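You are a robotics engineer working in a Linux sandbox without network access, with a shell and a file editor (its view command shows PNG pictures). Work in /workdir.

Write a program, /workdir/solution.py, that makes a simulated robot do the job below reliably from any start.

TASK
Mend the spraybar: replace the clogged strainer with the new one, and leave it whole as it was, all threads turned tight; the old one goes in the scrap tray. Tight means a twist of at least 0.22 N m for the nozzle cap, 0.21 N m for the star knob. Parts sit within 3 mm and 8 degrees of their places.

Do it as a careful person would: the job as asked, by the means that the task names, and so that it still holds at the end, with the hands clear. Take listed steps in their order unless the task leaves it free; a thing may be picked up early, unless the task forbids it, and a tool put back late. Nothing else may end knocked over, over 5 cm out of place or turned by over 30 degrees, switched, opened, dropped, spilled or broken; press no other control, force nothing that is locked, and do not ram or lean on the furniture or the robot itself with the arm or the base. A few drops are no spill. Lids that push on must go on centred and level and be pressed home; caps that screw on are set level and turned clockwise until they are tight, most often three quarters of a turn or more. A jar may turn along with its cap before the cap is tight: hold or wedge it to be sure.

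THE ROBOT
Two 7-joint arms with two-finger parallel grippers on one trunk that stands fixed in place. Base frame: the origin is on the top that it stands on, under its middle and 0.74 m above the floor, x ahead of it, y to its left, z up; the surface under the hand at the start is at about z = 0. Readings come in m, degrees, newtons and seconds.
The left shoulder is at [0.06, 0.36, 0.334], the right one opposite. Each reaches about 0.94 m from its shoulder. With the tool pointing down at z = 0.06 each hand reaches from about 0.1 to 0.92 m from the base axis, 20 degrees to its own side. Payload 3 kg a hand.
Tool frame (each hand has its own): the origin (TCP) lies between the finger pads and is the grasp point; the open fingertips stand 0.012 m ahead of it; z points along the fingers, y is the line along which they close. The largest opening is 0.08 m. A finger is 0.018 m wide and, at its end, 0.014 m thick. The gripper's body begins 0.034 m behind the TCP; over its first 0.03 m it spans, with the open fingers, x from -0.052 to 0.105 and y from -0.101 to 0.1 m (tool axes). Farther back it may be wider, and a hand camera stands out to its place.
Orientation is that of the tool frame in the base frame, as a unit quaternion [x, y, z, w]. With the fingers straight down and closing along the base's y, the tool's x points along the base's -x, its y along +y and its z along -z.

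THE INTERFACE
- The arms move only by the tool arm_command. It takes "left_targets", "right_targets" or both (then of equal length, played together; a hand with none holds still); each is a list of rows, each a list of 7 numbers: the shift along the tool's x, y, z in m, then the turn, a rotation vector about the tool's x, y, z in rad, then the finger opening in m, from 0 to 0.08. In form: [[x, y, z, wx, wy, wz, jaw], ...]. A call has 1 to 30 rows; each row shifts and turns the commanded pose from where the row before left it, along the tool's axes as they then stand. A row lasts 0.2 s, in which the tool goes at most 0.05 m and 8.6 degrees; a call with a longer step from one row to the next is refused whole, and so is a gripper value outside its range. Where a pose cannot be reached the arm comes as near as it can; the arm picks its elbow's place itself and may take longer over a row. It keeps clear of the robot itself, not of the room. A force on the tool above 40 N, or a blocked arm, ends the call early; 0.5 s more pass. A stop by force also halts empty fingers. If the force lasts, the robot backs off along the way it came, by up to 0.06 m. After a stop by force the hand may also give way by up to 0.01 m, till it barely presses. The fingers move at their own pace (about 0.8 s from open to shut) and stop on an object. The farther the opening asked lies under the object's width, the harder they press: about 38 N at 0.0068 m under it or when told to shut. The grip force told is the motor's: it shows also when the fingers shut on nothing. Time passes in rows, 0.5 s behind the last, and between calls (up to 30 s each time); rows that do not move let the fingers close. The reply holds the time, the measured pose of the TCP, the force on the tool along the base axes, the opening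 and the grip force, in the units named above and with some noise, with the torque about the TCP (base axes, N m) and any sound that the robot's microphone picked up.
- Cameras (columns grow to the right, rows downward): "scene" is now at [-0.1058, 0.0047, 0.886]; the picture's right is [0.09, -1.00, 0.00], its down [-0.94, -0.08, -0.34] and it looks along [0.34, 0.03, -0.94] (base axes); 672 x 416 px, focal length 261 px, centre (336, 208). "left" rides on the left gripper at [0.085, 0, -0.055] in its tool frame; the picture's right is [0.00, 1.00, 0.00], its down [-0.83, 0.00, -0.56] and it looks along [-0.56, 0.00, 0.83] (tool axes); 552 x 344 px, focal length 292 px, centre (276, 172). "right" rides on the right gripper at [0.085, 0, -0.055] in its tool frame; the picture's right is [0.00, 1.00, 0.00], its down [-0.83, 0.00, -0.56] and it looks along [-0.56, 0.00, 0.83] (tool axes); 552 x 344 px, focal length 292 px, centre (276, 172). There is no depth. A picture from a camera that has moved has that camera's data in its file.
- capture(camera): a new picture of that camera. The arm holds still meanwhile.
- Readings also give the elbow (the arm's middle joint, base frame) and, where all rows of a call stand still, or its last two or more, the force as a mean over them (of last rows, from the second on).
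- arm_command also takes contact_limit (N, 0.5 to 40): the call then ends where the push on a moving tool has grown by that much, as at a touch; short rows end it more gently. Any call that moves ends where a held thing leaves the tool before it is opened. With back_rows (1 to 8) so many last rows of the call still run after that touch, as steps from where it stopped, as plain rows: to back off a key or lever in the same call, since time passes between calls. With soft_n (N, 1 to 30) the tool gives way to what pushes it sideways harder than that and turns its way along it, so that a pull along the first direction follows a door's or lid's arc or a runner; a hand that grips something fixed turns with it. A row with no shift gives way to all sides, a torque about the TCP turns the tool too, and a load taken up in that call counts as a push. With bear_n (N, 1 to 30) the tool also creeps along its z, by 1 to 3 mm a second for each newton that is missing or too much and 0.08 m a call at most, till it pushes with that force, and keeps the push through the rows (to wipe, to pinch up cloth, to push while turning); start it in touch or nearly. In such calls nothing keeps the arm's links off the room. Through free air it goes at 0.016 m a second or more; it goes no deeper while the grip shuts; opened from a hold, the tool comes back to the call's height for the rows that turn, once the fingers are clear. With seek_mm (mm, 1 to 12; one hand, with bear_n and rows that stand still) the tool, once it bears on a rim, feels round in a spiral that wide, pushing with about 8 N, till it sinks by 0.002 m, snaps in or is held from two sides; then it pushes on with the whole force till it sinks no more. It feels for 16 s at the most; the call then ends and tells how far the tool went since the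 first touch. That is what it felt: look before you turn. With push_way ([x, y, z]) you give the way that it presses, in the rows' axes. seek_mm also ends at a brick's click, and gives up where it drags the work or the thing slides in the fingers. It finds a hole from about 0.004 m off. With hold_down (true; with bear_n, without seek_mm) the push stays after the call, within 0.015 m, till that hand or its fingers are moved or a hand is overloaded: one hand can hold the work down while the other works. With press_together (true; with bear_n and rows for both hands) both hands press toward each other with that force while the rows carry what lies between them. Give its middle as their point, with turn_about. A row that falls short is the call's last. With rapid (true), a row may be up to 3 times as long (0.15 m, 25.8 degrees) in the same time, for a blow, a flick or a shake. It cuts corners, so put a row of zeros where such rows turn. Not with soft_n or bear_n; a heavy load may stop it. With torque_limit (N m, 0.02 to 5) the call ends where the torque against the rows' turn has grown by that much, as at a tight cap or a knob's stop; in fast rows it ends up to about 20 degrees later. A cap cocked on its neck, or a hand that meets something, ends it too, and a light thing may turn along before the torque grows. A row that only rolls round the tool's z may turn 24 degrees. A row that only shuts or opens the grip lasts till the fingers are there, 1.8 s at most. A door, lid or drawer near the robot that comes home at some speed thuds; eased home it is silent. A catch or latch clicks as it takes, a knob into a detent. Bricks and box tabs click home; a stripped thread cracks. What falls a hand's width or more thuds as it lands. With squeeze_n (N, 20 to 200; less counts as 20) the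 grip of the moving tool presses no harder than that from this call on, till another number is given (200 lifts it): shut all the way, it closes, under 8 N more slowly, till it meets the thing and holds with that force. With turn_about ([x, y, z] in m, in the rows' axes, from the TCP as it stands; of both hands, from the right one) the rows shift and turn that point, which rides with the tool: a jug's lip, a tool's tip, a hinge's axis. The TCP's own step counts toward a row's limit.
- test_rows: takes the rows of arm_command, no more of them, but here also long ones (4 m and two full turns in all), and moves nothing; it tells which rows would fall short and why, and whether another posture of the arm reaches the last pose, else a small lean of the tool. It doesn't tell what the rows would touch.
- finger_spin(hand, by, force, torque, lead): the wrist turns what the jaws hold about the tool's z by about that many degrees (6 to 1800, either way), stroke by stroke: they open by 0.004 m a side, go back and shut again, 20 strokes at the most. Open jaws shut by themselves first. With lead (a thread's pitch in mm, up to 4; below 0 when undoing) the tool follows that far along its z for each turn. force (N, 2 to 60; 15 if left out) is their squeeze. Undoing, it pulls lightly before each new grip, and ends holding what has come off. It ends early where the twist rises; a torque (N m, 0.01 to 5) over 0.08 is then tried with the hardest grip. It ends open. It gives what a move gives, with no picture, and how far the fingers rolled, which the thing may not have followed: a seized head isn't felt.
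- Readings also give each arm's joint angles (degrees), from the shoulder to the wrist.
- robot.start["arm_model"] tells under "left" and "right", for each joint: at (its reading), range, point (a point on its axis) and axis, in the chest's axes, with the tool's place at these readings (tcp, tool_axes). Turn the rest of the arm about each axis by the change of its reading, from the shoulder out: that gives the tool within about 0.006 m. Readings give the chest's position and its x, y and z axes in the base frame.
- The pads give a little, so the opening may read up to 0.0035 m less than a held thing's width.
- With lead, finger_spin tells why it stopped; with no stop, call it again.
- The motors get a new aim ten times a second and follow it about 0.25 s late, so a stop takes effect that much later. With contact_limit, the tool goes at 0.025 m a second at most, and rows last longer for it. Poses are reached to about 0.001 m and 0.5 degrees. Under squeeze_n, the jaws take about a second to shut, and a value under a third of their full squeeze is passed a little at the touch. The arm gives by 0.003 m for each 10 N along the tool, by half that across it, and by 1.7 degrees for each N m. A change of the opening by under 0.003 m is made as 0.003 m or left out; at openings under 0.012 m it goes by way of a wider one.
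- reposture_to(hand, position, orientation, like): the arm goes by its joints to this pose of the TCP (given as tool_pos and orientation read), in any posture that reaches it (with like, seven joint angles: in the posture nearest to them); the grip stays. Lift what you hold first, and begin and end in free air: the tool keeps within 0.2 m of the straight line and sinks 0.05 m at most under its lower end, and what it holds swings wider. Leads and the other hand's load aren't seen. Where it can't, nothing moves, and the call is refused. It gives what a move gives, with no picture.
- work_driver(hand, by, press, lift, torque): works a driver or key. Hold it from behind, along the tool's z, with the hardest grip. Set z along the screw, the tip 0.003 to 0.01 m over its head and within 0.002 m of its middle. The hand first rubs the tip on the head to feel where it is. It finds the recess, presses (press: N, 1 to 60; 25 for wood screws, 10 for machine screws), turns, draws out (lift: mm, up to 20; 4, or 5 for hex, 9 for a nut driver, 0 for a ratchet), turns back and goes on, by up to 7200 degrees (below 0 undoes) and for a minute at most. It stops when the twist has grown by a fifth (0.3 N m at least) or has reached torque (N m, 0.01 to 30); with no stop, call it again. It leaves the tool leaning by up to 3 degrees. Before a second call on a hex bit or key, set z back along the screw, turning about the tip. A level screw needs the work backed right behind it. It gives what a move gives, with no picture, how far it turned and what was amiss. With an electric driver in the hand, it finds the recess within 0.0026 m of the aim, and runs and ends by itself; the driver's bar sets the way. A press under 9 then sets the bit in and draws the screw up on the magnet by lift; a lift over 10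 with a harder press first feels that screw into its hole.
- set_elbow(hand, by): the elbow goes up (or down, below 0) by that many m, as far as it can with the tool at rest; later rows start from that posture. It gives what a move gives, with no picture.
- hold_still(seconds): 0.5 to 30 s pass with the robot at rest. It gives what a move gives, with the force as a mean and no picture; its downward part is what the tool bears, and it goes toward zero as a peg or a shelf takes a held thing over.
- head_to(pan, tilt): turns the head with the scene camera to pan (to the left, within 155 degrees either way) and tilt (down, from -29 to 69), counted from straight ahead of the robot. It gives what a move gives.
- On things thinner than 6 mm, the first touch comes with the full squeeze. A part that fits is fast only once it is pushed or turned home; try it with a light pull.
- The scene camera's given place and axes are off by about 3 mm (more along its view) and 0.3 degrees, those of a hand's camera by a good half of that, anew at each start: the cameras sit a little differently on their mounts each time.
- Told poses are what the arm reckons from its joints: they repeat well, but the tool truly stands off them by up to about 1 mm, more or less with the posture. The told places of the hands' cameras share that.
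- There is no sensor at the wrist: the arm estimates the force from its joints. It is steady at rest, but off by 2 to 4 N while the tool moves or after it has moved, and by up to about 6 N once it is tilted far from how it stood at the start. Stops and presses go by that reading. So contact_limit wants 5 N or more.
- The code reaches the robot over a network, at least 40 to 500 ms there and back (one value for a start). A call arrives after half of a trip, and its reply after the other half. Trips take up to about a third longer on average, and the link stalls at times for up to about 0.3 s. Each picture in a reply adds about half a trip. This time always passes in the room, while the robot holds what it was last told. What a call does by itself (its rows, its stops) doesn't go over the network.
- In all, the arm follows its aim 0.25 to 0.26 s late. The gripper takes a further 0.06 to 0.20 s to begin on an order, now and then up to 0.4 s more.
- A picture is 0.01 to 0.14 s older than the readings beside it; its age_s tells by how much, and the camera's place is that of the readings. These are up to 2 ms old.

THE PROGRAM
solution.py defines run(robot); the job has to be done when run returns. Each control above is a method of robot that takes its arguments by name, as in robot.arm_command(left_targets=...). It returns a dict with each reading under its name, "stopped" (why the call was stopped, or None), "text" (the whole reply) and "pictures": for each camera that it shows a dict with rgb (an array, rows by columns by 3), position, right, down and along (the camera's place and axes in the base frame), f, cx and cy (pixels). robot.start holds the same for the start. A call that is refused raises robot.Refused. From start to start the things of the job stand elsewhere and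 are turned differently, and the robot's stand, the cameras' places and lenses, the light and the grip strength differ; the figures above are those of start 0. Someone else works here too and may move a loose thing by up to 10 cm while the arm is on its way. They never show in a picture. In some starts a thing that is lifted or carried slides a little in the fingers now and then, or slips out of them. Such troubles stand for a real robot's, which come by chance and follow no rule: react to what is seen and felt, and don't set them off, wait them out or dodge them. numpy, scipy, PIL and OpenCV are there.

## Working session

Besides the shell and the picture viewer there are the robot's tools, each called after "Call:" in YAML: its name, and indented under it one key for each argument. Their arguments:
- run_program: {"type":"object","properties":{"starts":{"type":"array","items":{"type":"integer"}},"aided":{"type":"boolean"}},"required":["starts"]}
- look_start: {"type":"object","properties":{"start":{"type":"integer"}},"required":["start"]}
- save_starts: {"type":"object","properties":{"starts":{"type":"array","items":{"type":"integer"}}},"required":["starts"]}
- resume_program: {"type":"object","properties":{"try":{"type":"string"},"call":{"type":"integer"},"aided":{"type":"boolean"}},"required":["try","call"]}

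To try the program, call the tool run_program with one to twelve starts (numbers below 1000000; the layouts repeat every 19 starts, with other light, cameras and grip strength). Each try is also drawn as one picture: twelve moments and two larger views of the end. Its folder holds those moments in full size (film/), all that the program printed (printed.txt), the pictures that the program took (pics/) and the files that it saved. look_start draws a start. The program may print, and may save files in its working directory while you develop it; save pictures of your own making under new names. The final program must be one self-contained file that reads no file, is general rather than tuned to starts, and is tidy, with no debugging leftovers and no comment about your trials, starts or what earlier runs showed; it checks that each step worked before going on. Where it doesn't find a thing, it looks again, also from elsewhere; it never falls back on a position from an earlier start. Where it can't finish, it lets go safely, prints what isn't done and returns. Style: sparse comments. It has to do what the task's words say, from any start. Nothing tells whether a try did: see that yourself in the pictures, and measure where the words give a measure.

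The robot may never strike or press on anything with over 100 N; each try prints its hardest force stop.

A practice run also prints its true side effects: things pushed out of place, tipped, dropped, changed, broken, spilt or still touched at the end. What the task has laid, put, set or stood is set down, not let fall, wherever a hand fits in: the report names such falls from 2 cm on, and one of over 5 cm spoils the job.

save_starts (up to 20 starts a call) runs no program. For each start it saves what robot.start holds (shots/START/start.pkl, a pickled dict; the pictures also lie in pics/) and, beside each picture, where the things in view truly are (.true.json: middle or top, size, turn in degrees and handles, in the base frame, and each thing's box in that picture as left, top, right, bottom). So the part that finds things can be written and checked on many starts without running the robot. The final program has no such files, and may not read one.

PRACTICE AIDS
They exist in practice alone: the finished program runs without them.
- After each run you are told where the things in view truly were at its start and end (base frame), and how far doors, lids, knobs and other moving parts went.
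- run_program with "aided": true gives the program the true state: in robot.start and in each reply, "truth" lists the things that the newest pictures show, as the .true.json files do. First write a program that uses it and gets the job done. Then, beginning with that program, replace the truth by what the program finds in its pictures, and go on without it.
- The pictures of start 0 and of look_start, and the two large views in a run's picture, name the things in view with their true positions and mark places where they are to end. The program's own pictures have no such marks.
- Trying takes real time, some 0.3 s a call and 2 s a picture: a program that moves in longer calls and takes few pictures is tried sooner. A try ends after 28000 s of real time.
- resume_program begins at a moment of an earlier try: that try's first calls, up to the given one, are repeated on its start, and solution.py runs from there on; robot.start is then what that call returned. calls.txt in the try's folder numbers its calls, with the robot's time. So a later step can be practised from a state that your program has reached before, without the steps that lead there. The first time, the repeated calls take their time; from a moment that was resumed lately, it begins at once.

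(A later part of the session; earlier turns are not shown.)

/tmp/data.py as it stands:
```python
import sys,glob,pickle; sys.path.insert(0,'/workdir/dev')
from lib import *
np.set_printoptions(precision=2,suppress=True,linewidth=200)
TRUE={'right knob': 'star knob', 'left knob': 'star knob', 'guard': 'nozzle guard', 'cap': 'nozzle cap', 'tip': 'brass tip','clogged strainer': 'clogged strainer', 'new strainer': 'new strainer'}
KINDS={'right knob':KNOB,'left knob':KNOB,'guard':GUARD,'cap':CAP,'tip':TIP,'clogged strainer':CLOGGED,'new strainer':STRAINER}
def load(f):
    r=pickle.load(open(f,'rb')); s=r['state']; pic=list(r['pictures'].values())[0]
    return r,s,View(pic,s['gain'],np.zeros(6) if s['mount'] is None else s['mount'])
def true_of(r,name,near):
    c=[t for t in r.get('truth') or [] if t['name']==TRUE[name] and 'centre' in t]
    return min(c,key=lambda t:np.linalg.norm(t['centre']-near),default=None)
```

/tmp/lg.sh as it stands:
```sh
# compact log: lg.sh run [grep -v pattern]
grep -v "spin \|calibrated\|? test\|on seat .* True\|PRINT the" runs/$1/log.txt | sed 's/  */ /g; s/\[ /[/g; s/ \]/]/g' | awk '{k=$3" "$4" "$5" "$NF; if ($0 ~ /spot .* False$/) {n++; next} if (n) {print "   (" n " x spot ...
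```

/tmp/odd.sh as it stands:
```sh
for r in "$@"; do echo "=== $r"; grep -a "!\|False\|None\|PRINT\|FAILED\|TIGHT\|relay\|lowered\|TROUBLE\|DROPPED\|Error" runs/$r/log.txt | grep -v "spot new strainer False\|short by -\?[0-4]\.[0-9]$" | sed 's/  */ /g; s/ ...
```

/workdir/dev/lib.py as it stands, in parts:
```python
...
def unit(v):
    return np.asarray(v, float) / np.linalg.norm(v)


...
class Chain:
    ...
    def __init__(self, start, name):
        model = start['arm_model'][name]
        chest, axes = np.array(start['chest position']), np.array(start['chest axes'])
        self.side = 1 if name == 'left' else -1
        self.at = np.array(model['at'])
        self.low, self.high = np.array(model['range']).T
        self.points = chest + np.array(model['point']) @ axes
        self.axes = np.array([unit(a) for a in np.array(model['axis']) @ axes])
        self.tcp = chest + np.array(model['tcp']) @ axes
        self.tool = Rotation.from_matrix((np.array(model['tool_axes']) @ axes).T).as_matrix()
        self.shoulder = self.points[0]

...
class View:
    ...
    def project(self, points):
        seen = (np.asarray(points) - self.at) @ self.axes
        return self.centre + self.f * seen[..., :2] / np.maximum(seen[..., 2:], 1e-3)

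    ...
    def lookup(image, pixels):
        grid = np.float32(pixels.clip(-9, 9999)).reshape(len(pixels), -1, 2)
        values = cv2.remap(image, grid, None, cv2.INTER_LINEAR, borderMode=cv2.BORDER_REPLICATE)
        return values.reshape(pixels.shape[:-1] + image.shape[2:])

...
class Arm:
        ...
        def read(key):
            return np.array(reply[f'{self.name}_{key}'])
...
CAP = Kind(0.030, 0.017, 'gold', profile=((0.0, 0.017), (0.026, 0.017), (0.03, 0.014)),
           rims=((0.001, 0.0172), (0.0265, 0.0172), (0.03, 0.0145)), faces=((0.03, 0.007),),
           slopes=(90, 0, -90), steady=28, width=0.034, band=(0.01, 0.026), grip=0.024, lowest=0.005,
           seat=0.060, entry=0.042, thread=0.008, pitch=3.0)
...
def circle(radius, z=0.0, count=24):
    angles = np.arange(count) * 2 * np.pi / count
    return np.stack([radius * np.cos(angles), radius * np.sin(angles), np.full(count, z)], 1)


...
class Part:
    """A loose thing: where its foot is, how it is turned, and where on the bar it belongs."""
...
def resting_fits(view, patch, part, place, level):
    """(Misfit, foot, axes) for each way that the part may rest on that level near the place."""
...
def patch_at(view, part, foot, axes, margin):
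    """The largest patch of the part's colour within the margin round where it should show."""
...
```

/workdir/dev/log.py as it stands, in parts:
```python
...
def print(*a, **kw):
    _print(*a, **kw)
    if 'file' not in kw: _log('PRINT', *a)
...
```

Call:
run_program:
  starts: [200,205,212,213,214,215,216,217,218,219,220,221]
  aided: true

```text
start 200: the program ran to its end; ended at 1738 s after 548 calls; force stops 0; side effects: none; picture: runs/038_start200/film.png
truly, at the start (base frame, m): brass tip middle [0.26, 0.235, 0.09], turned -90.0 degrees; new strainer middle [0.223, 0.265, 0.017], turned 150.0 degrees; brass tip middle [0.26, 0.145, 0.09], turned -90.0 degrees; brass tip middle [0.26, 0.055, 0.09], turned -90.0 degrees; brass tip middle [0.26, -0.035, 0.09], turned -90.0 degrees; nozzle guard middle [0.26, 0.1, 0.089], turned -90.0 degrees; star knob middle [0.26, 0.288, 0.105], turned -90.0 degrees; star knob middle [0.26, -0.088, 0.105], turned -90.0 degrees; leaflet middle [0.573, 0.161, 0.133], turned -107.0 degrees; strainer block middle [0.25, 0.39, 0.015], turned -90.0 degrees
truly, at the end (base frame, m): brass tip middle [0.26, 0.235, 0.09], turned -90.0 degrees; brass tip middle [0.261, 0.145, 0.09], turned 121.0 degrees; brass tip middle [0.26, 0.055, 0.09], turned -90.0 degrees; brass tip middle [0.26, -0.035, 0.09], turned -90.0 degrees; nozzle guard middle [0.26, 0.099, 0.089], turned -90.0 degrees; nozzle cap middle [0.26, 0.055, 0.075], turned -90.0 degrees; nozzle cap middle [0.26, -0.035, 0.075], turned -90.0 degrees; star knob middle [0.26, 0.288, 0.105], turned 115.0 degrees; star knob middle [0.26, -0.088, 0.105], turned -159.0 degrees; clogged strainer middle [0.259, -0.234, 0.021], turned -119.0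 degrees; scrap tray top [0.26, -0.235, 0.004], turned -90.0 degrees; leaflet middle [0.573, 0.161, 0.133], turned -107.0 degrees; strainer block middle [0.25, 0.39, 0.015], turned -90.0 degrees
the right knob slipped out
the tip slipped out

start 205: the program ran to its end; ended at 1413 s after 401 calls; force stops 0; side effects: none; picture: runs/038_start205/film.png
truly, at the start (base frame, m): new strainer middle [0.403, 0.206, 0.017], turned 113.0 degrees; nozzle guard middle [0.31, 0.15, 0.089], turned -90.0 degrees; nozzle cap middle [0.31, 0.285, 0.075], turned -90.0 degrees; nozzle cap middle [0.31, 0.195, 0.075], turned -90.0 degrees; nozzle cap middle [0.31, 0.105, 0.075], turned -90.0 degrees; nozzle cap middle [0.31, 0.015, 0.075], turned -90.0 degrees; star knob middle [0.31, 0.338, 0.105], turned -90.0 degrees; leaflet middle [0.662, 0.131, 0.133], turned -81.0 degrees; strainer block middle [0.3, 0.44, 0.015], turned -90.0 degrees; thread tape box middle [0.74, 0.67, 0.045], turned -86.0 degrees
truly, at the end (base frame, m): brass tip middle [0.31, 0.285, 0.09], turned -90.0 degrees; brass tip middle [0.31, 0.105, 0.09], turned -90.0 degrees; brass tip middle [0.31, 0.015, 0.09], turned -90.0 degrees; nozzle guard middle [0.31, 0.151, 0.089], turned -90.0 degrees; nozzle cap middle [0.31, 0.285, 0.075], turned -90.0 degrees; nozzle cap middle [0.31, 0.195, 0.075], turned -22.0 degrees; nozzle cap middle [0.31, 0.105, 0.075], turned -90.0 degrees; nozzle cap middle [0.31, 0.015, 0.075], turned -90.0 degrees; star knob middle [0.31, 0.338, 0.105], turned 45.0 degrees; star knob middle [0.31, -0.038, 0.105], turned 66.0 degrees; clogged strainer middle [0.335, -0.17, 0.021], turned -29.0 degrees; scrap tray top [0.31, -0.185, 0.004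], turned -90.0 degrees; leaflet middle [0.662, 0.131, 0.133], turned -81.0 degrees; strainer block middle [0.3, 0.44, 0.015], turned -90.0 degrees

start 212: the program ran to its end; ended at 1817 s after 448 calls; force stops 0; side effects: none; picture: runs/038_start212/film.png
truly, at the start (base frame, m): brass tip middle [0.21, 0.185, 0.09], turned -90.0 degrees; new strainer middle [0.108, 0.195, 0.017], turned 68.0 degrees; brass tip middle [0.21, 0.095, 0.09], turned -90.0 degrees; brass tip middle [0.21, 0.005, 0.09], turned -90.0 degrees; nozzle guard middle [0.21, 0.05, 0.089], turned -90.0 degrees; star knob middle [0.21, 0.238, 0.105], turned -90.0 degrees; star knob middle [0.21, -0.138, 0.105], turned -90.0 degrees; scrap tray top [0.21, -0.285, 0.004], turned -90.0 degrees; penetrating oil can middle [0.64, -0.5, 0.099], turned -96.0 degrees; leaflet middle [0.503, -0.023, 0.133], turned -90.0 degrees; thread tape box middle [0.64, 0.57, 0.045], turned -86.0 degrees
truly, at the end (base frame, m): brass tip middle [0.21, 0.185, 0.09], turned -90.0 degrees; brass tip middle [0.21, 0.095, 0.09], turned -32.0 degrees; brass tip middle [0.21, 0.005, 0.09], turned -90.0 degrees; brass tip middle [0.21, -0.085, 0.09], turned -90.0 degrees; nozzle guard middle [0.21, 0.049, 0.089], turned -90.0 degrees; nozzle cap middle [0.21, -0.085, 0.075], turned -90.0 degrees; star knob middle [0.21, 0.238, 0.105], turned 103.0 degrees; star knob middle [0.21, -0.138, 0.105], turned -77.0 degrees; clogged strainer middle [0.233, -0.286, 0.021], turned 180.0 degrees; scrap tray top [0.21, -0.285, 0.004], turned -90.0 degrees; leaflet middle [0.503, -0.023, 0.133], turned -90.0 degrees; strainer block middle [0.2, 0.34, 0.015], turned -90.0 degrees

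start 213: the program ran to its end; ended at 1474 s after 444 calls; force stops 0; side effects: none; picture: runs/038_start213/film.png
truly, at the start (base frame, m): new strainer middle [0.21, 0.078, 0.017], turned 91.0 degrees; brass tip middle [0.31, 0.145, 0.09], turned -90.0 degrees; brass tip middle [0.31, 0.055, 0.09], turned -90.0 degrees; brass tip middle [0.31, -0.035, 0.09], turned -90.0 degrees; nozzle guard middle [0.31, 0.1, 0.089], turned -90.0 degrees; star knob middle [0.31, 0.288, 0.105], turned -90.0 degrees; star knob middle [0.31, -0.088, 0.105], turned -90.0 degrees; scrap tray top [0.31, -0.235, 0.004], turned -90.0 degrees; leaflet middle [0.635, 0.126, 0.133], turned -71.0 degrees; thread tape box middle [0.74, 0.62, 0.045], turned -86.0 degrees; scrap tray middle [0.31, -0.235, 0.014], turned -90.0 degrees
truly, at the end (base frame, m): brass tip middle [0.309, 0.145, 0.09], turned -49.0 degrees; brass tip middle [0.31, 0.055, 0.09], turned -90.0 degrees; brass tip middle [0.31, -0.035, 0.09], turned -90.0 degrees; nozzle guard middle [0.309, 0.099, 0.089], turned -90.0 degrees; nozzle cap middle [0.31, -0.035, 0.075], turned -90.0 degrees; star knob middle [0.31, 0.288, 0.105], turned -86.0 degrees; star knob middle [0.31, -0.088, 0.105], turned -14.0 degrees; clogged strainer middle [0.336, -0.238, 0.021], turned -119.0 degrees; scrap tray top [0.31, -0.235, 0.004], turned -90.0 degrees; leaflet middle [0.635, 0.126, 0.133], turned -71.0 degrees; strainer block middle [0.3, 0.39, 0.015], turned -90.0 degrees

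start 214: the program ran to its end; ended at 1741 s after 470 calls; force stops 0; side effects: none; picture: runs/038_start214/film.png
truly, at the start (base frame, m): brass tip middle [0.21, 0.185, 0.09], turned -90.0 degrees; new strainer middle [0.183, 0.314, 0.017], turned 159.0 degrees; brass tip middle [0.21, 0.095, 0.09], turned -90.0 degrees; brass tip middle [0.21, 0.005, 0.09], turned -90.0 degrees; brass tip middle [0.21, -0.085, 0.09], turned -90.0 degrees; nozzle guard middle [0.21, 0.05, 0.089], turned -90.0 degrees; nozzle cap middle [0.21, 0.185, 0.075], turned -90.0 degrees; nozzle cap middle [0.21, 0.095, 0.075], turned -90.0 degrees; nozzle cap middle [0.21, 0.005, 0.075], turned -90.0 degrees; nozzle cap middle [0.21, -0.085, 0.075], turned -90.0 degrees; star knob middle [0.21, 0.238, 0.105], turned -90.0 degrees; star knob middle [0.21, -0.138, 0.105], turned -90.0 degrees; penetrating oil can middle [0.64, -0.5, 0.099], turned -96.0 degrees; leaflet middle [0.454, 0.132, 0.133], turned -99.0 degrees; scrap tray middle [0.21, -0.285, 0.014], turned -90.0 degrees
truly, at the end (base frame, m): brass tip middle [0.21, 0.185, 0.09], turned -90.0 degrees; brass tip middle [0.21, 0.095, 0.09], turned -170.0 degrees; brass tip middle [0.21, 0.005, 0.09], turned -90.0 degrees; brass tip middle [0.21, -0.085, 0.09], turned -90.0 degrees; nozzle guard middle [0.21, 0.05, 0.089], turned -90.0 degrees; nozzle cap middle [0.21, 0.185, 0.075], turned -90.0 degrees; nozzle cap middle [0.21, 0.095, 0.075], turned 2.0 degrees; nozzle cap middle [0.21, 0.005, 0.075], turned -90.0 degrees; nozzle cap middle [0.21, -0.085, 0.075], turned -90.0 degrees; star knob middle [0.21, 0.238, 0.105], turned 72.0 degrees; star knob middle [0.21, -0.138, 0.105], turned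 -67.0 degrees; clogged strainer middle [0.23, -0.268, 0.021], turned -150.0 degrees; scrap tray top [0.21, -0.285, 0.004], turned -90.0 degrees; leaflet middle [0.454, 0.132, 0.133], turned -99.0 degrees; strainer block middle [0.196, 0.373, 0.015], turned -70.0 degrees

start 215: the program ran to its end; ended at 1561 s after 416 calls; force stops 0; side effects: none; picture: runs/038_start215/film.png
truly, at the start (base frame, m): brass tip middle [0.31, 0.055, 0.09], turned -90.0 degrees; brass tip middle [0.31, -0.035, 0.09], turned -90.0 degrees; nozzle guard middle [0.31, 0.1, 0.089], turned -90.0 degrees; star knob middle [0.31, 0.288, 0.105], turned -90.0 degrees; star knob middle [0.31, -0.088, 0.105], turned -90.0 degrees; scrap tray top [0.31, -0.235, 0.004], turned -90.0 degrees; leaflet middle [0.502, 0.078, 0.133], turned -85.0 degrees; strainer block middle [0.3, 0.39, 0.015], turned -90.0 degrees; thread tape box middle [0.74, 0.62, 0.045], turned -86.0 degrees; scrap tray middle [0.31, -0.235, 0.014], turned -90.0 degrees; penetrating oil can middle [0.74, -0.45, 0.099], turned -96.0 degrees
truly, at the end (base frame, m): brass tip middle [0.31, 0.055, 0.09], turned -90.0 degrees; brass tip middle [0.31, -0.035, 0.09], turned -90.0 degrees; nozzle guard middle [0.309, 0.101, 0.089], turned -90.0 degrees; nozzle cap middle [0.31, -0.035, 0.075], turned -90.0 degrees; star knob middle [0.31, 0.288, 0.105], turned 30.0 degrees; star knob middle [0.31, -0.088, 0.105], turned -100.0 degrees; clogged strainer middle [0.336, -0.236, 0.021], turned -120.0 degrees; scrap tray top [0.31, -0.235, 0.004], turned -90.0 degrees; leaflet middle [0.502, 0.078, 0.133], turned -85.0 degrees; strainer block middle [0.3, 0.39, 0.015], turned -90.0 degrees

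start 216: the program ran to its end; ended at 1494 s after 866 calls; force stops 0; side effects: none; picture: runs/038_start216/film.png
truly, at the start (base frame, m): brass tip middle [0.26, 0.235, 0.09], turned -90.0 degrees; new strainer middle [0.333, 0.275, 0.017], turned -50.0 degrees; brass tip middle [0.26, 0.145, 0.09], turned -90.0 degrees; brass tip middle [0.26, 0.055, 0.09], turned -90.0 degrees; brass tip middle [0.26, -0.035, 0.09], turned -90.0 degrees; nozzle guard middle [0.26, 0.1, 0.089], turned -90.0 degrees; nozzle cap middle [0.26, 0.235, 0.075], turned -90.0 degrees; nozzle cap middle [0.26, 0.145, 0.075], turned -90.0 degrees; nozzle cap middle [0.26, 0.055, 0.075], turned -90.0 degrees; nozzle cap middle [0.26, -0.035, 0.075], turned -90.0 degrees; star knob middle [0.26, 0.288, 0.105], turned -90.0 degrees; star knob middle [0.26, -0.088, 0.105], turned -90.0 degrees; leaflet middle [0.583, 0.174, 0.133], turned -102.0 degrees; thread tape box middle [0.69, 0.62, 0.045], turned -86.0 degrees
truly, at the end (base frame, m): 
the cap slipped out
Stopped: could not bring the cap to its place. Not done: fit the cap; fit the guard; fit the left knob; fit the right knob

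start 217: the program ran to its end; ended at 1510 s after 413 calls; force stops 0; side effects: none; picture: runs/038_start217/film.png
truly, at the start (base frame, m): brass tip middle [0.31, 0.285, 0.09], turned -90.0 degrees; new strainer middle [0.371, 0.382, 0.017], turned 5.0 degrees; brass tip middle [0.31, 0.195, 0.09], turned -90.0 degrees; brass tip middle [0.31, 0.105, 0.09], turned -90.0 degrees; brass tip middle [0.31, 0.015, 0.09], turned -90.0 degrees; nozzle guard middle [0.31, 0.15, 0.089], turned -90.0 degrees; star knob middle [0.31, 0.338, 0.105], turned -90.0 degrees; star knob middle [0.31, -0.038, 0.105], turned -90.0 degrees; scrap tray top [0.31, -0.185, 0.004], turned -90.0 degrees; leaflet middle [0.591, 0.129, 0.133], turned -77.0 degrees; strainer block middle [0.3, 0.44, 0.015], turned -90.0 degrees; penetrating oil can middle [0.74, -0.4, 0.099], turned -96.0 degrees
truly, at the end (base frame, m): brass tip middle [0.31, 0.285, 0.09], turned -90.0 degrees; brass tip middle [0.309, 0.195, 0.09], turned -107.0 degrees; brass tip middle [0.31, 0.105, 0.09], turned -90.0 degrees; brass tip middle [0.31, 0.015, 0.09], turned -90.0 degrees; nozzle guard middle [0.31, 0.149, 0.089], turned -90.0 degrees; nozzle cap middle [0.31, 0.015, 0.075], turned -90.0 degrees; star knob middle [0.31, 0.338, 0.105], turned 36.0 degrees; star knob middle [0.31, -0.038, 0.105], turned 80.0 degrees; clogged strainer middle [0.336, -0.169, 0.021], turned -90.0 degrees; scrap tray top [0.31, -0.185, 0.004], turned -90.0 degrees; leaflet middle [0.591, 0.129, 0.133], turned -77.0 degrees; strainer block middle [0.3, 0.44, 0.015], turned -90.0 degrees

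start 218: the program ran to its end; ended at 1390 s after 408 calls; force stops 0; side effects: none; picture: runs/038_start218/film.png
truly, at the start (base frame, m): brass tip middle [0.26, 0.235, 0.09], turned -90.0 degrees; new strainer middle [0.317, 0.233, 0.017], turned 122.0 degrees; brass tip middle [0.26, 0.145, 0.09], turned -90.0 degrees; brass tip middle [0.26, 0.055, 0.09], turned -90.0 degrees; brass tip middle [0.26, -0.035, 0.09], turned -90.0 degrees; nozzle guard middle [0.26, 0.1, 0.089], turned -90.0 degrees; nozzle cap middle [0.26, 0.235, 0.075], turned -90.0 degrees; star knob middle [0.26, 0.288, 0.105], turned -90.0 degrees; star knob middle [0.26, -0.088, 0.105], turned -90.0 degrees; leaflet middle [0.566, 0.099, 0.133], turned -107.0 degrees
truly, at the end (base frame, m): brass tip middle [0.26, 0.235, 0.09], turned -90.0 degrees; brass tip middle [0.26, 0.146, 0.09], turned 168.0 degrees; brass tip middle [0.26, 0.055, 0.09], turned -90.0 degrees; brass tip middle [0.26, -0.035, 0.09], turned -90.0 degrees; nozzle guard middle [0.26, 0.099, 0.089], turned -90.0 degrees; nozzle cap middle [0.26, 0.235, 0.075], turned -90.0 degrees; nozzle cap middle [0.26, 0.055, 0.075], turned -90.0 degrees; nozzle cap middle [0.26, -0.035, 0.075], turned -90.0 degrees; star knob middle [0.26, 0.288, 0.105], turned 8.0 degrees; star knob middle [0.26, -0.088, 0.105], turned -106.0 degrees; clogged strainer middle [0.256, -0.233, 0.021], turned -107.0 degrees; leaflet middle [0.566, 0.099, 0.133], turned -107.0 degrees

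start 219: the program ran to its end; ended at 1730 s after 506 calls; force stops 0; side effects: none; picture: runs/038_start219/film.png
truly, at the start (base frame, m): brass tip middle [0.26, 0.235, 0.09], turned -90.0 degrees; new strainer middle [0.223, 0.265, 0.017], turned 150.0 degrees; brass tip middle [0.26, 0.145, 0.09], turned -90.0 degrees; brass tip middle [0.26, 0.055, 0.09], turned -90.0 degrees; brass tip middle [0.26, -0.035, 0.09], turned -90.0 degrees; nozzle guard middle [0.26, 0.1, 0.089], turned -90.0 degrees; star knob middle [0.26, 0.288, 0.105], turned -90.0 degrees; star knob middle [0.26, -0.088, 0.105], turned -90.0 degrees; leaflet middle [0.573, 0.161, 0.133], turned -107.0 degrees; strainer block middle [0.25, 0.39, 0.015], turned -90.0 degrees; thread tape box middle [0.69, 0.62, 0.045], turned -86.0 degrees
truly, at the end (base frame, m): brass tip middle [0.26, 0.235, 0.09], turned -90.0 degrees; brass tip middle [0.259, 0.145, 0.09], turned -139.0 degrees; brass tip middle [0.26, 0.055, 0.09], turned -90.0 degrees; brass tip middle [0.26, -0.035, 0.09], turned -90.0 degrees; nozzle guard middle [0.26, 0.101, 0.089], turned -90.0 degrees; nozzle cap middle [0.26, -0.035, 0.075], turned -90.0 degrees; star knob middle [0.26, 0.288, 0.105], turned -87.0 degrees; star knob middle [0.26, -0.088, 0.105], turned -75.0 degrees; clogged strainer middle [0.262, -0.232, 0.021], turned -107.0 degrees; scrap tray top [0.26, -0.235, 0.004], turned -90.0 degrees; leaflet middle [0.573, 0.161, 0.133], turned -107.0 degrees; strainer block middle [0.25, 0.39, 0.015], turned -90.0 degrees

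start 220: the program ran to its end; ended at 1655 s after 445 calls; force stops 0; side effects: none; picture: runs/038_start220/film.png
truly, at the start (base frame, m): new strainer middle [0.233, 0.361, 0.009], turned 89.0 degrees; brass tip middle [0.26, 0.055, 0.09], turned -90.0 degrees; brass tip middle [0.26, -0.035, 0.09], turned -90.0 degrees; nozzle guard middle [0.26, 0.1, 0.089], turned -90.0 degrees; nozzle cap middle [0.26, 0.235, 0.075], turned -90.0 degrees; nozzle cap middle [0.26, 0.145, 0.075], turned -90.0 degrees; nozzle cap middle [0.26, 0.055, 0.075], turned -90.0 degrees; nozzle cap middle [0.26, -0.035, 0.075], turned -90.0 degrees; star knob middle [0.26, 0.288, 0.105], turned -90.0 degrees; penetrating oil can middle [0.69, -0.45, 0.099], turned -96.0 degrees; leaflet middle [0.439, 0.115, 0.133], turned -100.0 degrees; thread tape box middle [0.69, 0.62, 0.045], turned -86.0 degrees; strainer block middle [0.174, 0.324, 0.015], turned -104.0 degrees
truly, at the end (base frame, m): brass tip middle [0.26, 0.055, 0.09], turned -90.0 degrees; brass tip middle [0.26, -0.035, 0.09], turned -90.0 degrees; nozzle guard middle [0.26, 0.1, 0.089], turned -90.0 degrees; nozzle cap middle [0.26, 0.235, 0.075], turned -90.0 degrees; nozzle cap middle [0.26, 0.145, 0.075], turned -86.0 degrees; nozzle cap middle [0.26, 0.055, 0.075], turned -90.0 degrees; nozzle cap middle [0.26, -0.035, 0.075], turned -90.0 degrees; star knob middle [0.26, 0.288, 0.105], turned 128.0 degrees; star knob middle [0.26, -0.088, 0.105], turned -100.0 degrees; clogged strainer middle [0.26, -0.238, 0.021], turned -105.0 degrees; scrap tray top [0.26, -0.235, 0.004], turned -90.0 degrees; leaflet middle [0.439, 0.115, 0.133], turned -100.0 degrees; strainer block middle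 [0.173, 0.324, 0.015], turned -103.0 degrees

start 221: the program ran to its end; ended at 1729 s after 433 calls; force stops 0; side effects: none; picture: runs/038_start221/film.png
truly, at the start (base frame, m): brass tip middle [0.21, 0.185, 0.09], turned -90.0 degrees; new strainer middle [0.27, 0.108, 0.017], turned 20.0 degrees; brass tip middle [0.21, 0.095, 0.09], turned -90.0 degrees; brass tip middle [0.21, 0.005, 0.09], turned -90.0 degrees; brass tip middle [0.21, -0.085, 0.09], turned -90.0 degrees; nozzle guard middle [0.21, 0.05, 0.089], turned -90.0 degrees; nozzle cap middle [0.21, 0.185, 0.075], turned -90.0 degrees; nozzle cap middle [0.21, 0.095, 0.075], turned -90.0 degrees; nozzle cap middle [0.21, 0.005, 0.075], turned -90.0 degrees; nozzle cap middle [0.21, -0.085, 0.075], turned -90.0 degrees; star knob middle [0.21, -0.138, 0.105], turned -90.0 degrees; scrap tray top [0.21, -0.285, 0.004], turned -90.0 degrees; penetrating oil can middle [0.64, -0.5, 0.099], turned -96.0 degrees; leaflet middle [0.487, -0.018, 0.133], turned -75.0 degrees; thread tape box middle [0.64, 0.57, 0.045], turned -86.0 degrees
truly, at the end (base frame, m): brass tip middle [0.21, 0.185, 0.09], turned -90.0 degrees; brass tip middle [0.21, 0.095, 0.09], turned 42.0 degrees; brass tip middle [0.21, 0.005, 0.09], turned -90.0 degrees; brass tip middle [0.21, -0.085, 0.09], turned -90.0 degrees; nozzle guard middle [0.21, 0.05, 0.089], turned -90.0 degrees; nozzle cap middle [0.21, 0.185, 0.075], turned -90.0 degrees; nozzle cap middle [0.21, 0.095, 0.075], turned 55.0 degrees; nozzle cap middle [0.21, 0.005, 0.075], turned -90.0 degrees; nozzle cap middle [0.21, -0.085, 0.075], turned -90.0 degrees; star knob middle [0.21, -0.138, 0.105], turned -77.0 degrees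; clogged strainer middle [0.233, -0.274, 0.021], turned -151.0 degrees; scrap tray top [0.21, -0.285, 0.004], turned -90.0 degrees; leaflet middle [0.487, -0.018, 0.133], turned -75.0 degrees
```

```bash
cd /workdir; sh /tmp/odd.sh 038_start{200,205,212,213,214,215,217,218,219,220,221}; echo; sh /tmp/lg.sh 038_start216 170 | sed -n '/slipped\|STEP 4/,$p' | head -120
```

```text
=== 038_start200
[57 255] ! go park ['heard: thud', 'stopped in row 5 (left hand): the held thing left the tool; 
[57 258] PRINT the right knob slipped out
[194 682] ! go park ['heard: thud', 'stopped in row 7 (right hand): the held thing left the tool; 
[194 686] PRINT the tip slipped out
[227 734] hover new strainer None
[236 758] ! move drag ['stopped in row 10 (right hand): the force on the tool changed by as much as was asked; the']
[243 777] hover new strainer ('r [0.175 0.24 0.069] yaw 145 tilt 0 roll 0', 'jaw 0.028', 'TIGHT', 'relay')
[298 852] hover tip ('r [0.188 0.136 0.05] yaw -34 tilt -8 roll -0', 'jaw 0.025', 'TIGHT', 'relay')
[321 878] lowered tip short by 7.5
[332 904] hover tip ('l [0.318 -0.381 0.057] yaw -136 tilt 8 roll -0', 'jaw 0.025', '', 'relay')
[477 1387] hover right knob ('l [0.206 -0.149 0.052] yaw 73 tilt -15 roll -0', 'jaw 0.043', '', 'relay')
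[508 1430] hover right knob ('l [0.39 0.563 0.053] yaw -18 tilt 35 roll 0', 'jaw 0.043', '', 'relay')
=== 038_start205
=== 038_start212
=== 038_start213
[269 808] hover tip ('l [0.179 0.195 0.058] yaw -105 tilt 45 roll -0', 'jaw 0.025', '', 'relay')
=== 038_start214
[263 953] hover new strainer ('r [0.188 0.305 0.071] yaw 123 tilt -15 roll 12', 'jaw 0.031', 'TIGHT', 'relay')
=== 038_start215
[257 862] lowered new strainer short by 21.0
[259 862] ! seat outer ['the right tool went since the first touch: [-0.0002, -0.0014, 0.0001]', 'stopped in row 3 (right hand): it sank and bears again, or is held from 
=== 038_start217
=== 038_start218
=== 038_start219
[248 830] hover new strainer ('r [0.217 0.264 0.072] yaw -168 tilt 8 roll -12', 'jaw 0.031', 'TIGHT', 'relay')
[255 830] hover new strainer None
[258 840] ! move drag ['stopped in row 10 (right hand): the force on the tool changed by as much as was asked; the']
[263 850] hover new strainer None
[274 880] hover new strainer ('r [0.184 0.25 0.056] yaw -1 tilt 0 roll 12', 'jaw 0.034', 'TIGHT', 'relay')
[304 920] hover new strainer ('r [0.382 0.194 0.052] yaw -40 tilt 35 roll -0', 'jaw 0.033', '', 'relay')
=== 038_start220
[243 838] hover new strainer ('r [0.25 0.359 0.056] yaw 154 tilt -8 roll 12', 'jaw 0.031', 'TIGHT', 'relay')
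=== 038_start221

[160 568] == STEP 4 take off the cap
[189 688] ! go park ['stopped in row 30 (right hand): the held thing left the tool; the commanded pose is now th']
[193 698] spot cap True [0.324 0.037 0.] err [-0.5 -2.1 0.] lean 0/180
[193 698] == STEP 5 take out the tip
[195 702] hover tip ('r [0.259 0.146 0.135] yaw 45 tilt 0 roll -0', 'jaw 0.025', '', '')
[212 714] hold tip r [0.38 0.16 0.038] yaw 45 tilt -0 roll 0 op 0.0122 dz 0.8 err [0.2 0.6 1.1] lean 0/1
[221 723] spot tip True [0.381 0.16 0.] err [-1. 0.2 0.] lean 0/0
[221 723] == STEP 6 put the clogged strainer in the tray
[228 742] hover clogged strainer ('l [0.26 0.144 0.124] yaw 135 tilt -15 roll -0', 'jaw 0.033', '', '')
[239 756] spot tray True [0.261 -0.235 0.] err [-0.7 0.2 0.] lean 0/0
[241 757] hold clogged strainer l [0.259 -0.239 0.061] yaw 120 tilt -15 roll 0 op 0.0200 dz 1.6 err [0.8 -0.7 0.9] lean 0/0
[250 766] spot clogged strainer True [0.255 -0.234 0.] err [3. -4.8 4.] lean 0/0
[250 766] == STEP 7 fit the new strainer
[258 790] hover new strainer ('r [0.334 0.276 0.072] yaw 165 tilt 0 roll 0', 'jaw 0.033', '', '')
[259 790] spot new strainer True [0.333 0.275 0.] err [-0.4 0. 0.] lean 0/0
[270 801] hold new strainer r [0.258 0.144 0.126] yaw -180 tilt 0 roll -0 op 0.0203 dz 1.8 err [-0.6 -0.3 1.8] lean 0/0
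[275 806] lowered new strainer short by 20.0
[276 806] hold new strainer r [0.259 0.146 0.108] yaw -180 tilt -0 roll 0 op 0.0203 dz 1.0 err [-0.1 0.3 0.2] lean 0/1
[277 806] ! seat outer ['the right tool went since the first touch: [0.0006, -0.0011, -0.0007]', 'stopped in row 3 (right hand): it sank and bears again, or is held from 
[278 814] hold new strainer r [0.26 0.144 0.087] yaw -180 tilt -0 roll -0 op 0.0203 dz 1.6 err [-0. 0.5 1.4] lean 0/0
[281 816] == STEP 8 fit the tip
[283 820] hover tip ('r [0.381 0.159 0.056] yaw 135 tilt -0 roll 0', 'jaw 0.025', '', '')
[284 820] spot tip True [0.38 0.16 0.] err [0.1 0.2 0.] lean 0/0
[293 829] hold tip r [0.258 0.146 0.118] yaw 180 tilt 0 roll -0 op 0.0122 dz 1.1 err [0.9 -0.2 1.8] lean 0/0
[302 838] == STEP 9 fit the cap
[304 842] hover cap ('r [0.323 0.036 0.059] yaw -152 tilt -0 roll -0', 'jaw 0.046', '', '')
[305 842] spot cap True [0.32 0.034 0.] err [2.6 1.2 0.] lean 0/180
[307 843] hover cap ('r [0.321 0.034 0.058] yaw -152 tilt -8 roll -0', 'jaw 0.046', '', 'relay')
[308 843] spot cap True [0.32 0.034 0.] err [3. 1.4 0.] lean 0/180
[325 856] hold cap r [0.362 0.061 0.039] yaw -152 tilt -8 roll 0 op 0.0336 dz -0.4 err [3. 1.9 -0.8] lean 0/180
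[334 865] spot cap True [0.36 0.06 0.] err [2.8 1.7 0.] lean 0/180
[336 867] hover cap ('r [0.36 0.059 0.059] yaw -167 tilt 0 roll -0', 'jaw 0.046', '', '')
[337 867] spot cap True [0.361 0.061 0.] err [2. 1. 0.] lean 0/180
[348 877] hold cap r [0.257 0.145 0.14] yaw -180 tilt -0 roll -0 op 0.0331 dz -0.1 err [3.1 -0.1 -0.4] lean 0/180
[353 884] lowered cap short by 17.6
[354 884] hold cap r [0.258 0.146 0.11] yaw -180 tilt -0 roll -0 op 0.0331 dz -0.5 err [2.7 0.2 -1.1] lean 0/180
[355 884] ! seat outer ['the right tool went since the first touch: [-0.0039, -0.0042, 0.0004]']
[356 902] hold cap r [0.254 0.142 0.11] yaw 179 tilt 1 roll -2 op 0.0331 dz 0.3 err [3.7 0.3 0.2] lean 2/177
[357 904] SEAT FAILED cap
[366 910] hold cap r [0.356 0.115 0.035] yaw 180 tilt -0 roll 1 op 0.0331 dz 1.5 err [3.4 -0. 0.8] lean 1/178
[375 919] spot cap True [0.363 0.12 0.] err [2.4 0.3 0.] lean 0/180
[377 921] hover cap ('r [0.362 0.12 0.059] yaw 179 tilt 0 roll 0', 'jaw 0.046', '', '')
[378 921] spot cap True [0.362 0.12 0.] err [2.5 0.2 0.] lean 0/180
[389 931] hold cap r [0.258 0.146 0.141] yaw 180 tilt 0 roll 0 op 0.0331 dz 0.5 err [2.4 0.4 -0.6] lean 0/180
[394 938] lowered cap short by 17.8
[395 938] hold cap r [0.259 0.145 0.11] yaw -180 tilt 0 roll -0 op 0.0331 dz 0.7 err [2.8 -0.1 -0.6] lean 0/180
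[396 938] ! seat outer ['the right tool went since the first touch: [-0.0032, 0.0011, -0.0001]', 'stopped in row 3 (right hand): it sank and bears again, or is held from 
[397 948] hold cap r [0.256 0.147 0.11] yaw 179 tilt 0 roll -0 op 0.0331 dz 1.3 err [3.3 0.4 1.2] lean 0/179
[398 950] SEAT FAILED cap
[407 956] hold cap r [0.361 0.16 0.041] yaw 179 tilt -0 roll -0 op 0.0331 dz 0.1 err [3.2 0.3 -0.2] lean 0/178
[416 966] spot cap True [0.361 0.161 0.] err [2.1 0.2 0.] lean 0/180
[418 968] hover cap ('r [0.361 0.161 0.059] yaw 149 tilt 0 roll 0', 'jaw 0.046', '', '')
[419 968] spot cap True [0.361 0.162 0.] err [2. -1. 0.] lean 0/180
[430 978] hold cap r [0.259 0.145 0.139] yaw 180 tilt 0 roll -0 op 0.0336 dz -0.3 err [2.6 0.3 -0.4] lean 0/180
[435 985] lowered cap short by 17.8
[436 985] hold cap r [0.259 0.146 0.11] yaw 180 tilt 0 roll -0 op 0.0333 dz -0.1 err [2.1 -0.1 -0.7] lean 0/179
[437 985] ! seat outer ['the right tool went since the first touch: [0.0008, -0.0034, 0.0002]', 'stopped in row 3 (right hand): it sank and bears again, or is held from t
[438 992] hold cap r [0.26 0.142 0.11] yaw -180 tilt 0 roll -1 op 0.0333 dz -0.7 err [2.4 0.5 -0.2] lean 1/179
[439 994] SEAT FAILED cap
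[448 1000] hold cap r [0.361 0.161 0.039] yaw -180 tilt 0 roll 0 op 0.0333 dz 0.7 err [3.7 0.1 0.5] lean 0/179
[457 1010] spot cap True [0.361 0.161 0.] lean 0
[459 1012] hover cap ('r [0.361 0.16 0.059] yaw 150 tilt -0 roll -0', 'jaw 0.046', '', '')
[460 1012] spot cap True [0.361 0.162 0.] lean 0
[471 1023] hold cap r [0.258 0.145 0.14] yaw -180 tilt 0 roll -0 op 0.0333 dz 3.1 err [3. -0. -0.2] lean 0/179
[476 1029] lowered cap short by 17.4
[477 1029] hold cap r [0.258 0.146 0.112] yaw -180 tilt 0 roll -0 op 0.0333 dz 2.5 err [2.9 -0.2 -1.] lean 0/178
[478 1029] ! seat outer ['the right tool went since the first touch: [-0.0028, -0.0037, -0.0011]']
[479 1047] hold cap r [0.256 0.143 0.111] yaw 178 tilt 0 roll -1 op 0.0333 dz 1.7 err [2.6 0.3 -0.6] lean 1/179
[480 1049] SEAT FAILED cap
[489 1055] hold cap r [0.36 0.158 0.039] yaw 178 tilt 0 roll 0 op 0.0333 dz 1.5 err [2.7 -0.4 -0.4] lean 0/179
[496 1063] spot cap True [0.361 0.159 0.] err [2.2 0.5 0.] lean 0/180
[498 1065] hover cap ('r [0.36 0.16 0.058] yaw 147 tilt 0 roll -0', 'jaw 0.046', '', '')
[499 1065] spot cap True [0.361 0.161 0.] err [1.9 -0.8 0.] lean 0/180
[510 1076] hold cap r [0.259 0.145 0.14] yaw 180 tilt 0 roll 0 op 0.0333 dz -0.4 err [2.5 -0.2 -0.1] lean 0/180
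[515 1082] lowered cap short by 17.8
[516 1082] hold cap r [0.259 0.146 0.109] yaw -180 tilt -0 roll -0 op 0.0333 dz -0.8 err [2.1 0.1 -1.2] lean 0/180
[517 1082] ! seat outer ['the right tool went since the first touch: [-0.0044, -0.0034, 0.0006]']
[518 1100] hold cap r [0.255 0.142 0.11] yaw 180 tilt 1 roll -1 op 0.0333 dz -0.0 err [3.4 0.6 -0.2] lean 1/177
[519 1102] SEAT FAILED cap
[528 1107] hold cap r [0.356 0.116 0.034] yaw 180 tilt -0 roll 1 op 0.0333 dz 0.8 err [3.1 -0.5 0.8] lean 1/178
[537 1117] spot cap True [0.36 0.12 0.] lean 0
[539 1118] hover cap ('r [0.36 0.12 0.059] yaw 165 tilt 0 roll 0', 'jaw 0.046', '', '')
[540 1118] spot cap True [0.36 0.121 0.] lean 0
[551 1130] hold cap r [0.258 0.144 0.14] yaw 180 tilt -0 roll -0 op 0.0333 dz 0.2 err [3.1 0.6 -0.2] lean 0/180
[556 1137] lowered cap short by 17.3
[557 1137] hold cap r [0.259 0.146 0.11] yaw -180 tilt -0 roll 0 op 0.0333 dz -0.2 err [2.7 0.4 -0.7] lean 1/180
[558 1137] ! seat outer ['the right tool went since the first touch: [-0.0037, -0.0015, 0.0]']
[559 1154] hold cap r [0.255 0.144 0.11] yaw 180 tilt 1 roll 0 op 0.0333 dz 1.4 err [3.7 -0.1 1.7] lean 1/178
[560 1156] SEAT FAILED cap
[569 1162] hold cap r [0.36 0.161 0.039] yaw 180 tilt 0 roll 0 op 0.0333 dz 1.6 err [3.6 0.2 1.] lean 0/179
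[576 1170] spot cap True [0.361 0.16 0.] err [2.5 0.1 0.] lean 0/180
[578 1172] hover cap ('r [0.361 0.16 0.058] yaw 150 tilt -0 roll 0', 'jaw 0.046', '', '')
[579 1172] spot cap True [0.362 0.161 0.] err [2.3 -1.1 0.] lean 0/180
[590 1183] hold cap r [0.259 0.145 0.139] yaw 180 tilt 1 roll -0 op 0.0336 dz -0.6 err [2.6 -0.4 -1.] lean 0/179
[595 1190] lowered cap short by 17.6
[596 1190] hold cap r [0.26 0.146 0.109] yaw 180 tilt 0 roll -0 op 0.0336 dz -0.6 err [3. 0.3 -0.7] lean 1/179
[597 1190] ! seat outer ['the right tool went since the first touch: [-0.0001, -0.0037, 0.0003]', 'stopped in row 3 (right hand): it sank and bears again, or is held from
[598 1196] hold cap r [0.26 0.142 0.11] yaw -180 tilt 0 roll -1 op 0.0336 dz -0.8 err [2.3 -0.2 -0.3] lean 2/178
[599 1198] SEAT FAILED cap
[608 1204] hold cap r [0.362 0.16 0.04] yaw -180 tilt 0 roll -0 op 0.0336 dz -0.6 err [2.6 -0.1 -0.1] lean 0/179
[617 1213] spot cap True [0.36 0.161 0.] lean 0
[619 1216] hover cap ('r [0.36 0.16 0.059] yaw 150 tilt -0 roll -0', 'jaw 0.046', '', '')
[620 1216] spot cap True [0.36 0.163 0.] lean 0
[631 1226] hold cap r [0.258 0.147 0.14] yaw 180 tilt 0 roll 0 op 0.0333 dz 0.2 err [2.9 0.2 -0.1] lean 0/180
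[636 1233] lowered cap short by 17.3
[637 1233] hold cap r [0.258 0.146 0.11] yaw 180 tilt 0 roll 0 op 0.0333 dz -0.2 err [3.7 0.3 -0.8] lean 0/180
[638 1233] ! seat outer ['the right tool went since the first touch: [-0.0008, -0.0036, 0.0004]', 'stopped in row 3 (right hand): it sank and bears again, or is held from
[639 1240] hold cap r [0.258 0.142 0.11] yaw 180 tilt 1 roll -1 op 0.0333 dz 0.2 err [3.8 -0.4 0.3] lean 2/179
[640 1241] SEAT FAILED cap
[649 1248] hold cap r [0.361 0.12 0.04] yaw 180 tilt -0 roll -0 op 0.0333 dz 0.2 err [3.4 0.3 -0.1] lean 1/178
[658 1257] spot cap True [0.361 0.12 0.] lean 0
[660 1259] hover cap ('r [0.361 0.119 0.059] yaw 165 tilt -1 roll 0', 'jaw 0.046', '', '')
[661 1259] spot cap True [0.361 0.12 0.] lean 0
[672 1270] hold cap r [0.258 0.145 0.138] yaw -180 tilt 0 roll 0 op 0.0336 dz -0.8 err [3. 0.1 -0.2] lean 0/180
[677 1277] lowered cap short by 17.7
[678 1277] hold cap r [0.259 0.146 0.109] yaw -180 tilt 0 roll 0 op 0.0336 dz -0.8 err [2.4 0.1 -0.7] lean 0/180
[679 1277] ! seat outer ['the right tool went since the first touch: [-0.0062, -0.001, -0.0002]']
[680 1294] hold cap r [0.253 0.145 0.109] yaw 180 tilt 1 roll 1 op 0.0336 dz -0.6 err [4.4 -0. 0.8] lean 1/174
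[681 1296] SEAT FAILED cap
[690 1301] hold cap r [0.36 0.158 0.037] yaw 179 tilt 0 roll 0 op 0.0336 dz -0.8 err [3.9 0.5 0.9] lean 0/175
```

```bash
cd /workdir && export OMP_NUM_THREADS=1 && cat > /tmp/capset.py <<'EOF'
exec(open('/tmp/data.py').read())
from PIL import Image
rows=[]
for f in sorted(glob.glob('runs/03[2-8]*/s*_*.pkl')):
    if not f.endswith(('_take.pkl','_set_down.pkl','_view_of.pkl')): continue
    try: r=pickle.load(open(f,'rb'))
    except Exception: continue
    s=r['state']
    if s['held']=='cap': continue
    for t in r.get('truth') or []:
        if t['name']=='nozzle cap' and 'centre' in t and t['centre'][2]<0.04:
            pic=list(r['pictures'].values())[0]
            d=np.linalg.norm(np.array(t['centre'])-pic['position'])
            v=(np.array(t['centre'])-pic['position'])@np.array([pic['right'],pic['down'],pic['along']]).T
            px=v[:2]/v[2]*pic['f']+[pic['cx'],pic['cy']]
            if 25<px[0]<527 and 25<px[1]<300: rows.append((f,t['tilt'],np.array(t['centre']),d,px))
pickle.dump(rows,open('/tmp/capset.pkl','wb'))
import collections
print(collections.Counter((('up' if r[1]<20 else 'inv' if r[1]>160 else 'side'),'near' if r[3]<0.2 else 'far') for r in rows))
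print(collections.Counter(r[0].split('/')[1] for r in rows if r[1]>160))
def crop(r):
    pic=list(pickle.load(open(r[0],'rb'))['pictures'].values())[0]; h=int(0.03*pic['f']/r[3])
    im=cv2.getRectSubPix(np.ascontiguousarray(pic['rgb']),(2*h,2*h),tuple(map(float,r[4]))); im=cv2.resize(im,(150,150),interpolation=cv2.INTER_CUBIC)
    cv2.putText(im,'%d %.2f'%(r[1],r[3]),(2,12),0,.4,(255,0,255),1); return im
rng=np.random.default_rng(0); out=[]
for cond in (lambda r:r[1]>160 and r[3]<.2,lambda r:r[1]<20 and r[3]<.2,lambda r:r[1]>160 and r[3]>.2,lambda r:r[1]<20 and r[3]>.2):
    c=[r for r in rows if cond(r)]
    by={}
    for r in c: by.setdefault(r[0].split('/')[1],[]).append(r)
    pick=[]; keys=list(by); rng.shuffle(keys)
    for k in range(9): l=by[keys[k%len(keys)]]; pick.append(l[rng.integers(len(l))])
    out.append(np.hstack([crop(r) for r in pick]))
Image.fromarray(np.vstack(out)).save('/tmp/a.png')
EOF
python /tmp/capset.py
```

```text
Counter({('up', 'near'): 61, ('inv', 'near'): 60, ('inv', 'far'): 17, ('up', 'far'): 13})
Counter({'032_start17': 32, '032_start12': 24, '038_start216': 20, '032_start14': 1})
```

View /tmp/a.png

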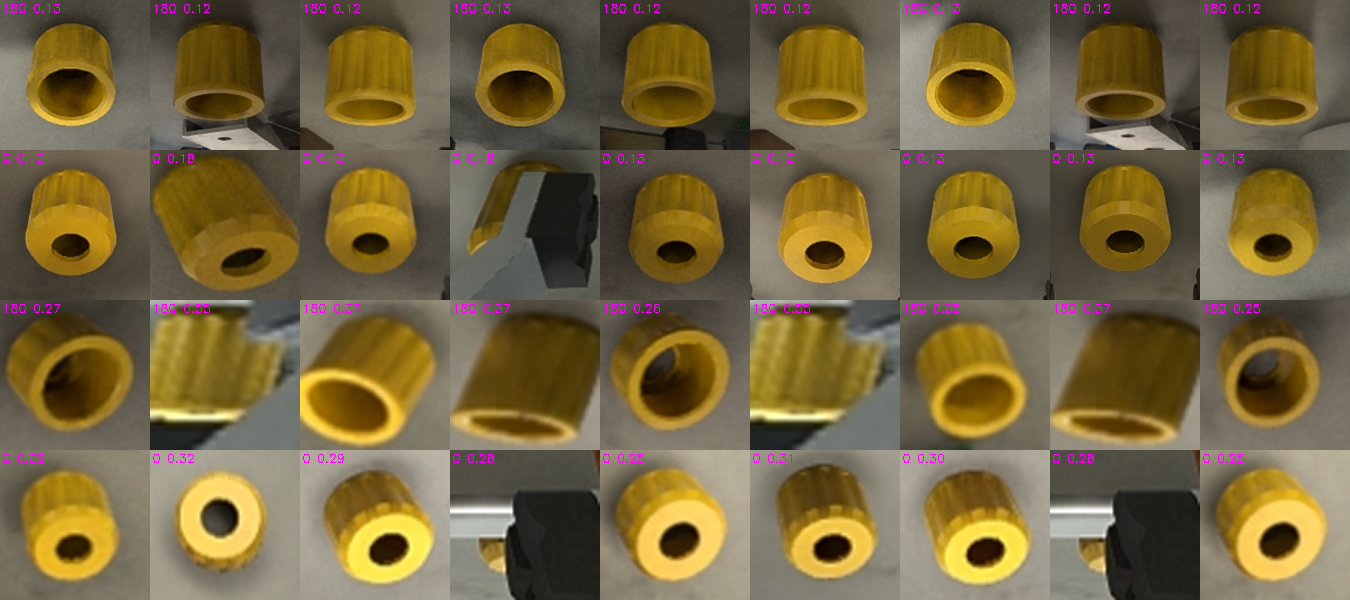

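```bash
cd /workdir && export OMP_NUM_THREADS=1 && cat > /tmp/cap2.py <<'EOF'
exec(open('/tmp/data.py').read())
rows=pickle.load(open('/tmp/capset.pkl','rb'))
seen=set(); out=[]
for f,tilt,c,d,px in rows:
    r,s,view=load(f)
    part=Part('cap',CAP,c*[1,1,0])
    patch=patch_at(view,part,c*[1,1,0],np.eye(3),.006)
    if patch is None: continue
    fits=list(resting_fits(view,patch,part,c,0.0))
    line=[]
    for m,foot,axes in (fits[0],fits[-1]):
        front=unit(view.at-foot)@axes[:,2]
        v=np.median(view.lookup(view.value,view.project(foot+np.array([circle(q,CAP.height*(front>0)) for q in (.003,.0098,.0135,.0148)])@axes.T)),axis=1)
        line+=[m,abs(front),v[1]/v[0],v[1]/v[2],v[1]/v[3]]
    if min(line[0],line[5])<1.2: out.append([tilt>90,d]+line)
out=np.array(out)
for inv in (0,1):
  for far in (0,1):
    o=out[(out[:,0]==inv)&((out[:,1]>.2)==far)]
    print('inv',inv,'far',far,len(o)); print(np.percentile(o[:,2:],[0,10,50,90,100],axis=0))
EOF
python /tmp/cap2.py; cat /tmp/reg.py
```

```text
inv 0 far 0 58
[[ 0.1   0.45  1.52  0.97  0.97  0.37  0.31  2.62  0.89  0.88]
 [ 0.11  0.63  2.85  0.99  1.03  0.43  0.53  4.14  0.97  0.95]
 [ 0.15  0.8   3.44  1.01  1.12  0.69  0.71  4.78  1.    1.05]
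 [ 0.25  0.81  5.64  1.06  1.22  0.86  0.72  7.91  1.03  1.14]
 [ 0.63  0.93  7.33  1.14  1.33  1.11  0.88 10.34  1.09  1.32]]
inv 0 far 1 12
[[ 0.09  0.76  4.07  1.    1.09  0.28  0.73  4.21  1.    1.04]
 [ 0.12  0.79  4.32  1.01  1.13  0.31  0.75  4.5   1.    1.08]
 [ 0.14  0.83  5.15  1.02  1.19  0.37  0.8   5.35  1.01  1.12]
 [ 0.22  0.97  8.58  1.03  1.26  0.44  0.96  8.91  1.03  1.22]
 [ 1.09  0.99 10.08  1.04  1.27  1.1   0.99 10.    1.05  1.24]]
inv 1 far 0 60
[[0.22 0.5  1.03 0.83 0.83 0.25 0.31 0.91 0.57 0.47]
 [0.25 0.51 1.08 0.91 0.91 0.36 0.32 0.95 0.59 0.52]
 [0.53 0.53 1.16 1.1  1.19 0.52 0.34 1.03 0.66 0.67]
 [0.57 0.81 1.51 1.23 1.28 0.84 0.72 1.44 0.74 0.77]
 [0.6  0.83 1.62 1.47 1.83 0.89 0.74 1.59 0.95 0.91]]
inv 1 far 1 15
[[0.15 0.11 0.97 0.49 0.49 0.19 0.06 0.98 0.42 0.4 ]
 [0.19 0.43 1.03 0.51 0.52 0.2  0.37 1.03 0.49 0.45]
 [0.23 0.83 1.12 0.78 0.87 0.24 0.8  1.14 0.62 0.58]
 [0.39 0.96 1.58 0.98 1.1  0.48 0.95 1.54 0.78 0.79]
 [1.05 0.99 1.67 1.07 1.12 1.35 0.98 1.59 0.85 0.87]]
exec(open('/tmp/data.py').read())
import time
rows={}
for f in sorted(glob.glob('runs/02[456]_start*/s*_take.pkl')+glob.glob('runs/02[456]_start*/s*_set_down.pkl')):
    r,s,v=load(f)
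    if not r.get('truth'): continue
    c=[(np.linalg.norm((q[0]-s['p'])[:2]),n) for n,q in s['parts'].items() if q[0] is not None and not q[2] and n in KINDS and n!='guard']
    if not c or min(c)[0]>0.04: continue
    n=min(c)[1]; P=Part(n,KINDS[n]); P.foot,P.axes=s['parts'][n][:2]
    t=true_of(r,n,P.middle)
    mf,ft,ax=find_resting(v,P,0.1,[],[])
    if t is None or np.linalg.norm(t['centre']-P.middle)>0.1:
        if mf<1.2: print('ghost',f,n,mf)
        continue
    if mf>=1.2: print('miss',f,n,round(mf,2),t['centre'],t['tilt']); continue
    e=(np.array(t['centre'])-ft-ax[:,2]*P.kind.height/2)*1e3; lean=np.degrees(np.arccos(ax[2,2].clip(-1,1)))
    if abs(lean-t['tilt'])>15 or np.linalg.norm(e)>3.5: print('wrong',f,n,round(mf,2),e,round(lean),t['tilt'])
    else: rows.setdefault(n,[]).append((mf,np.hypot(*e[:2])))
for n,q in rows.items(): print(n,len(q),np.percentile(q,[50,90,100],axis=0).T.ravel())
```

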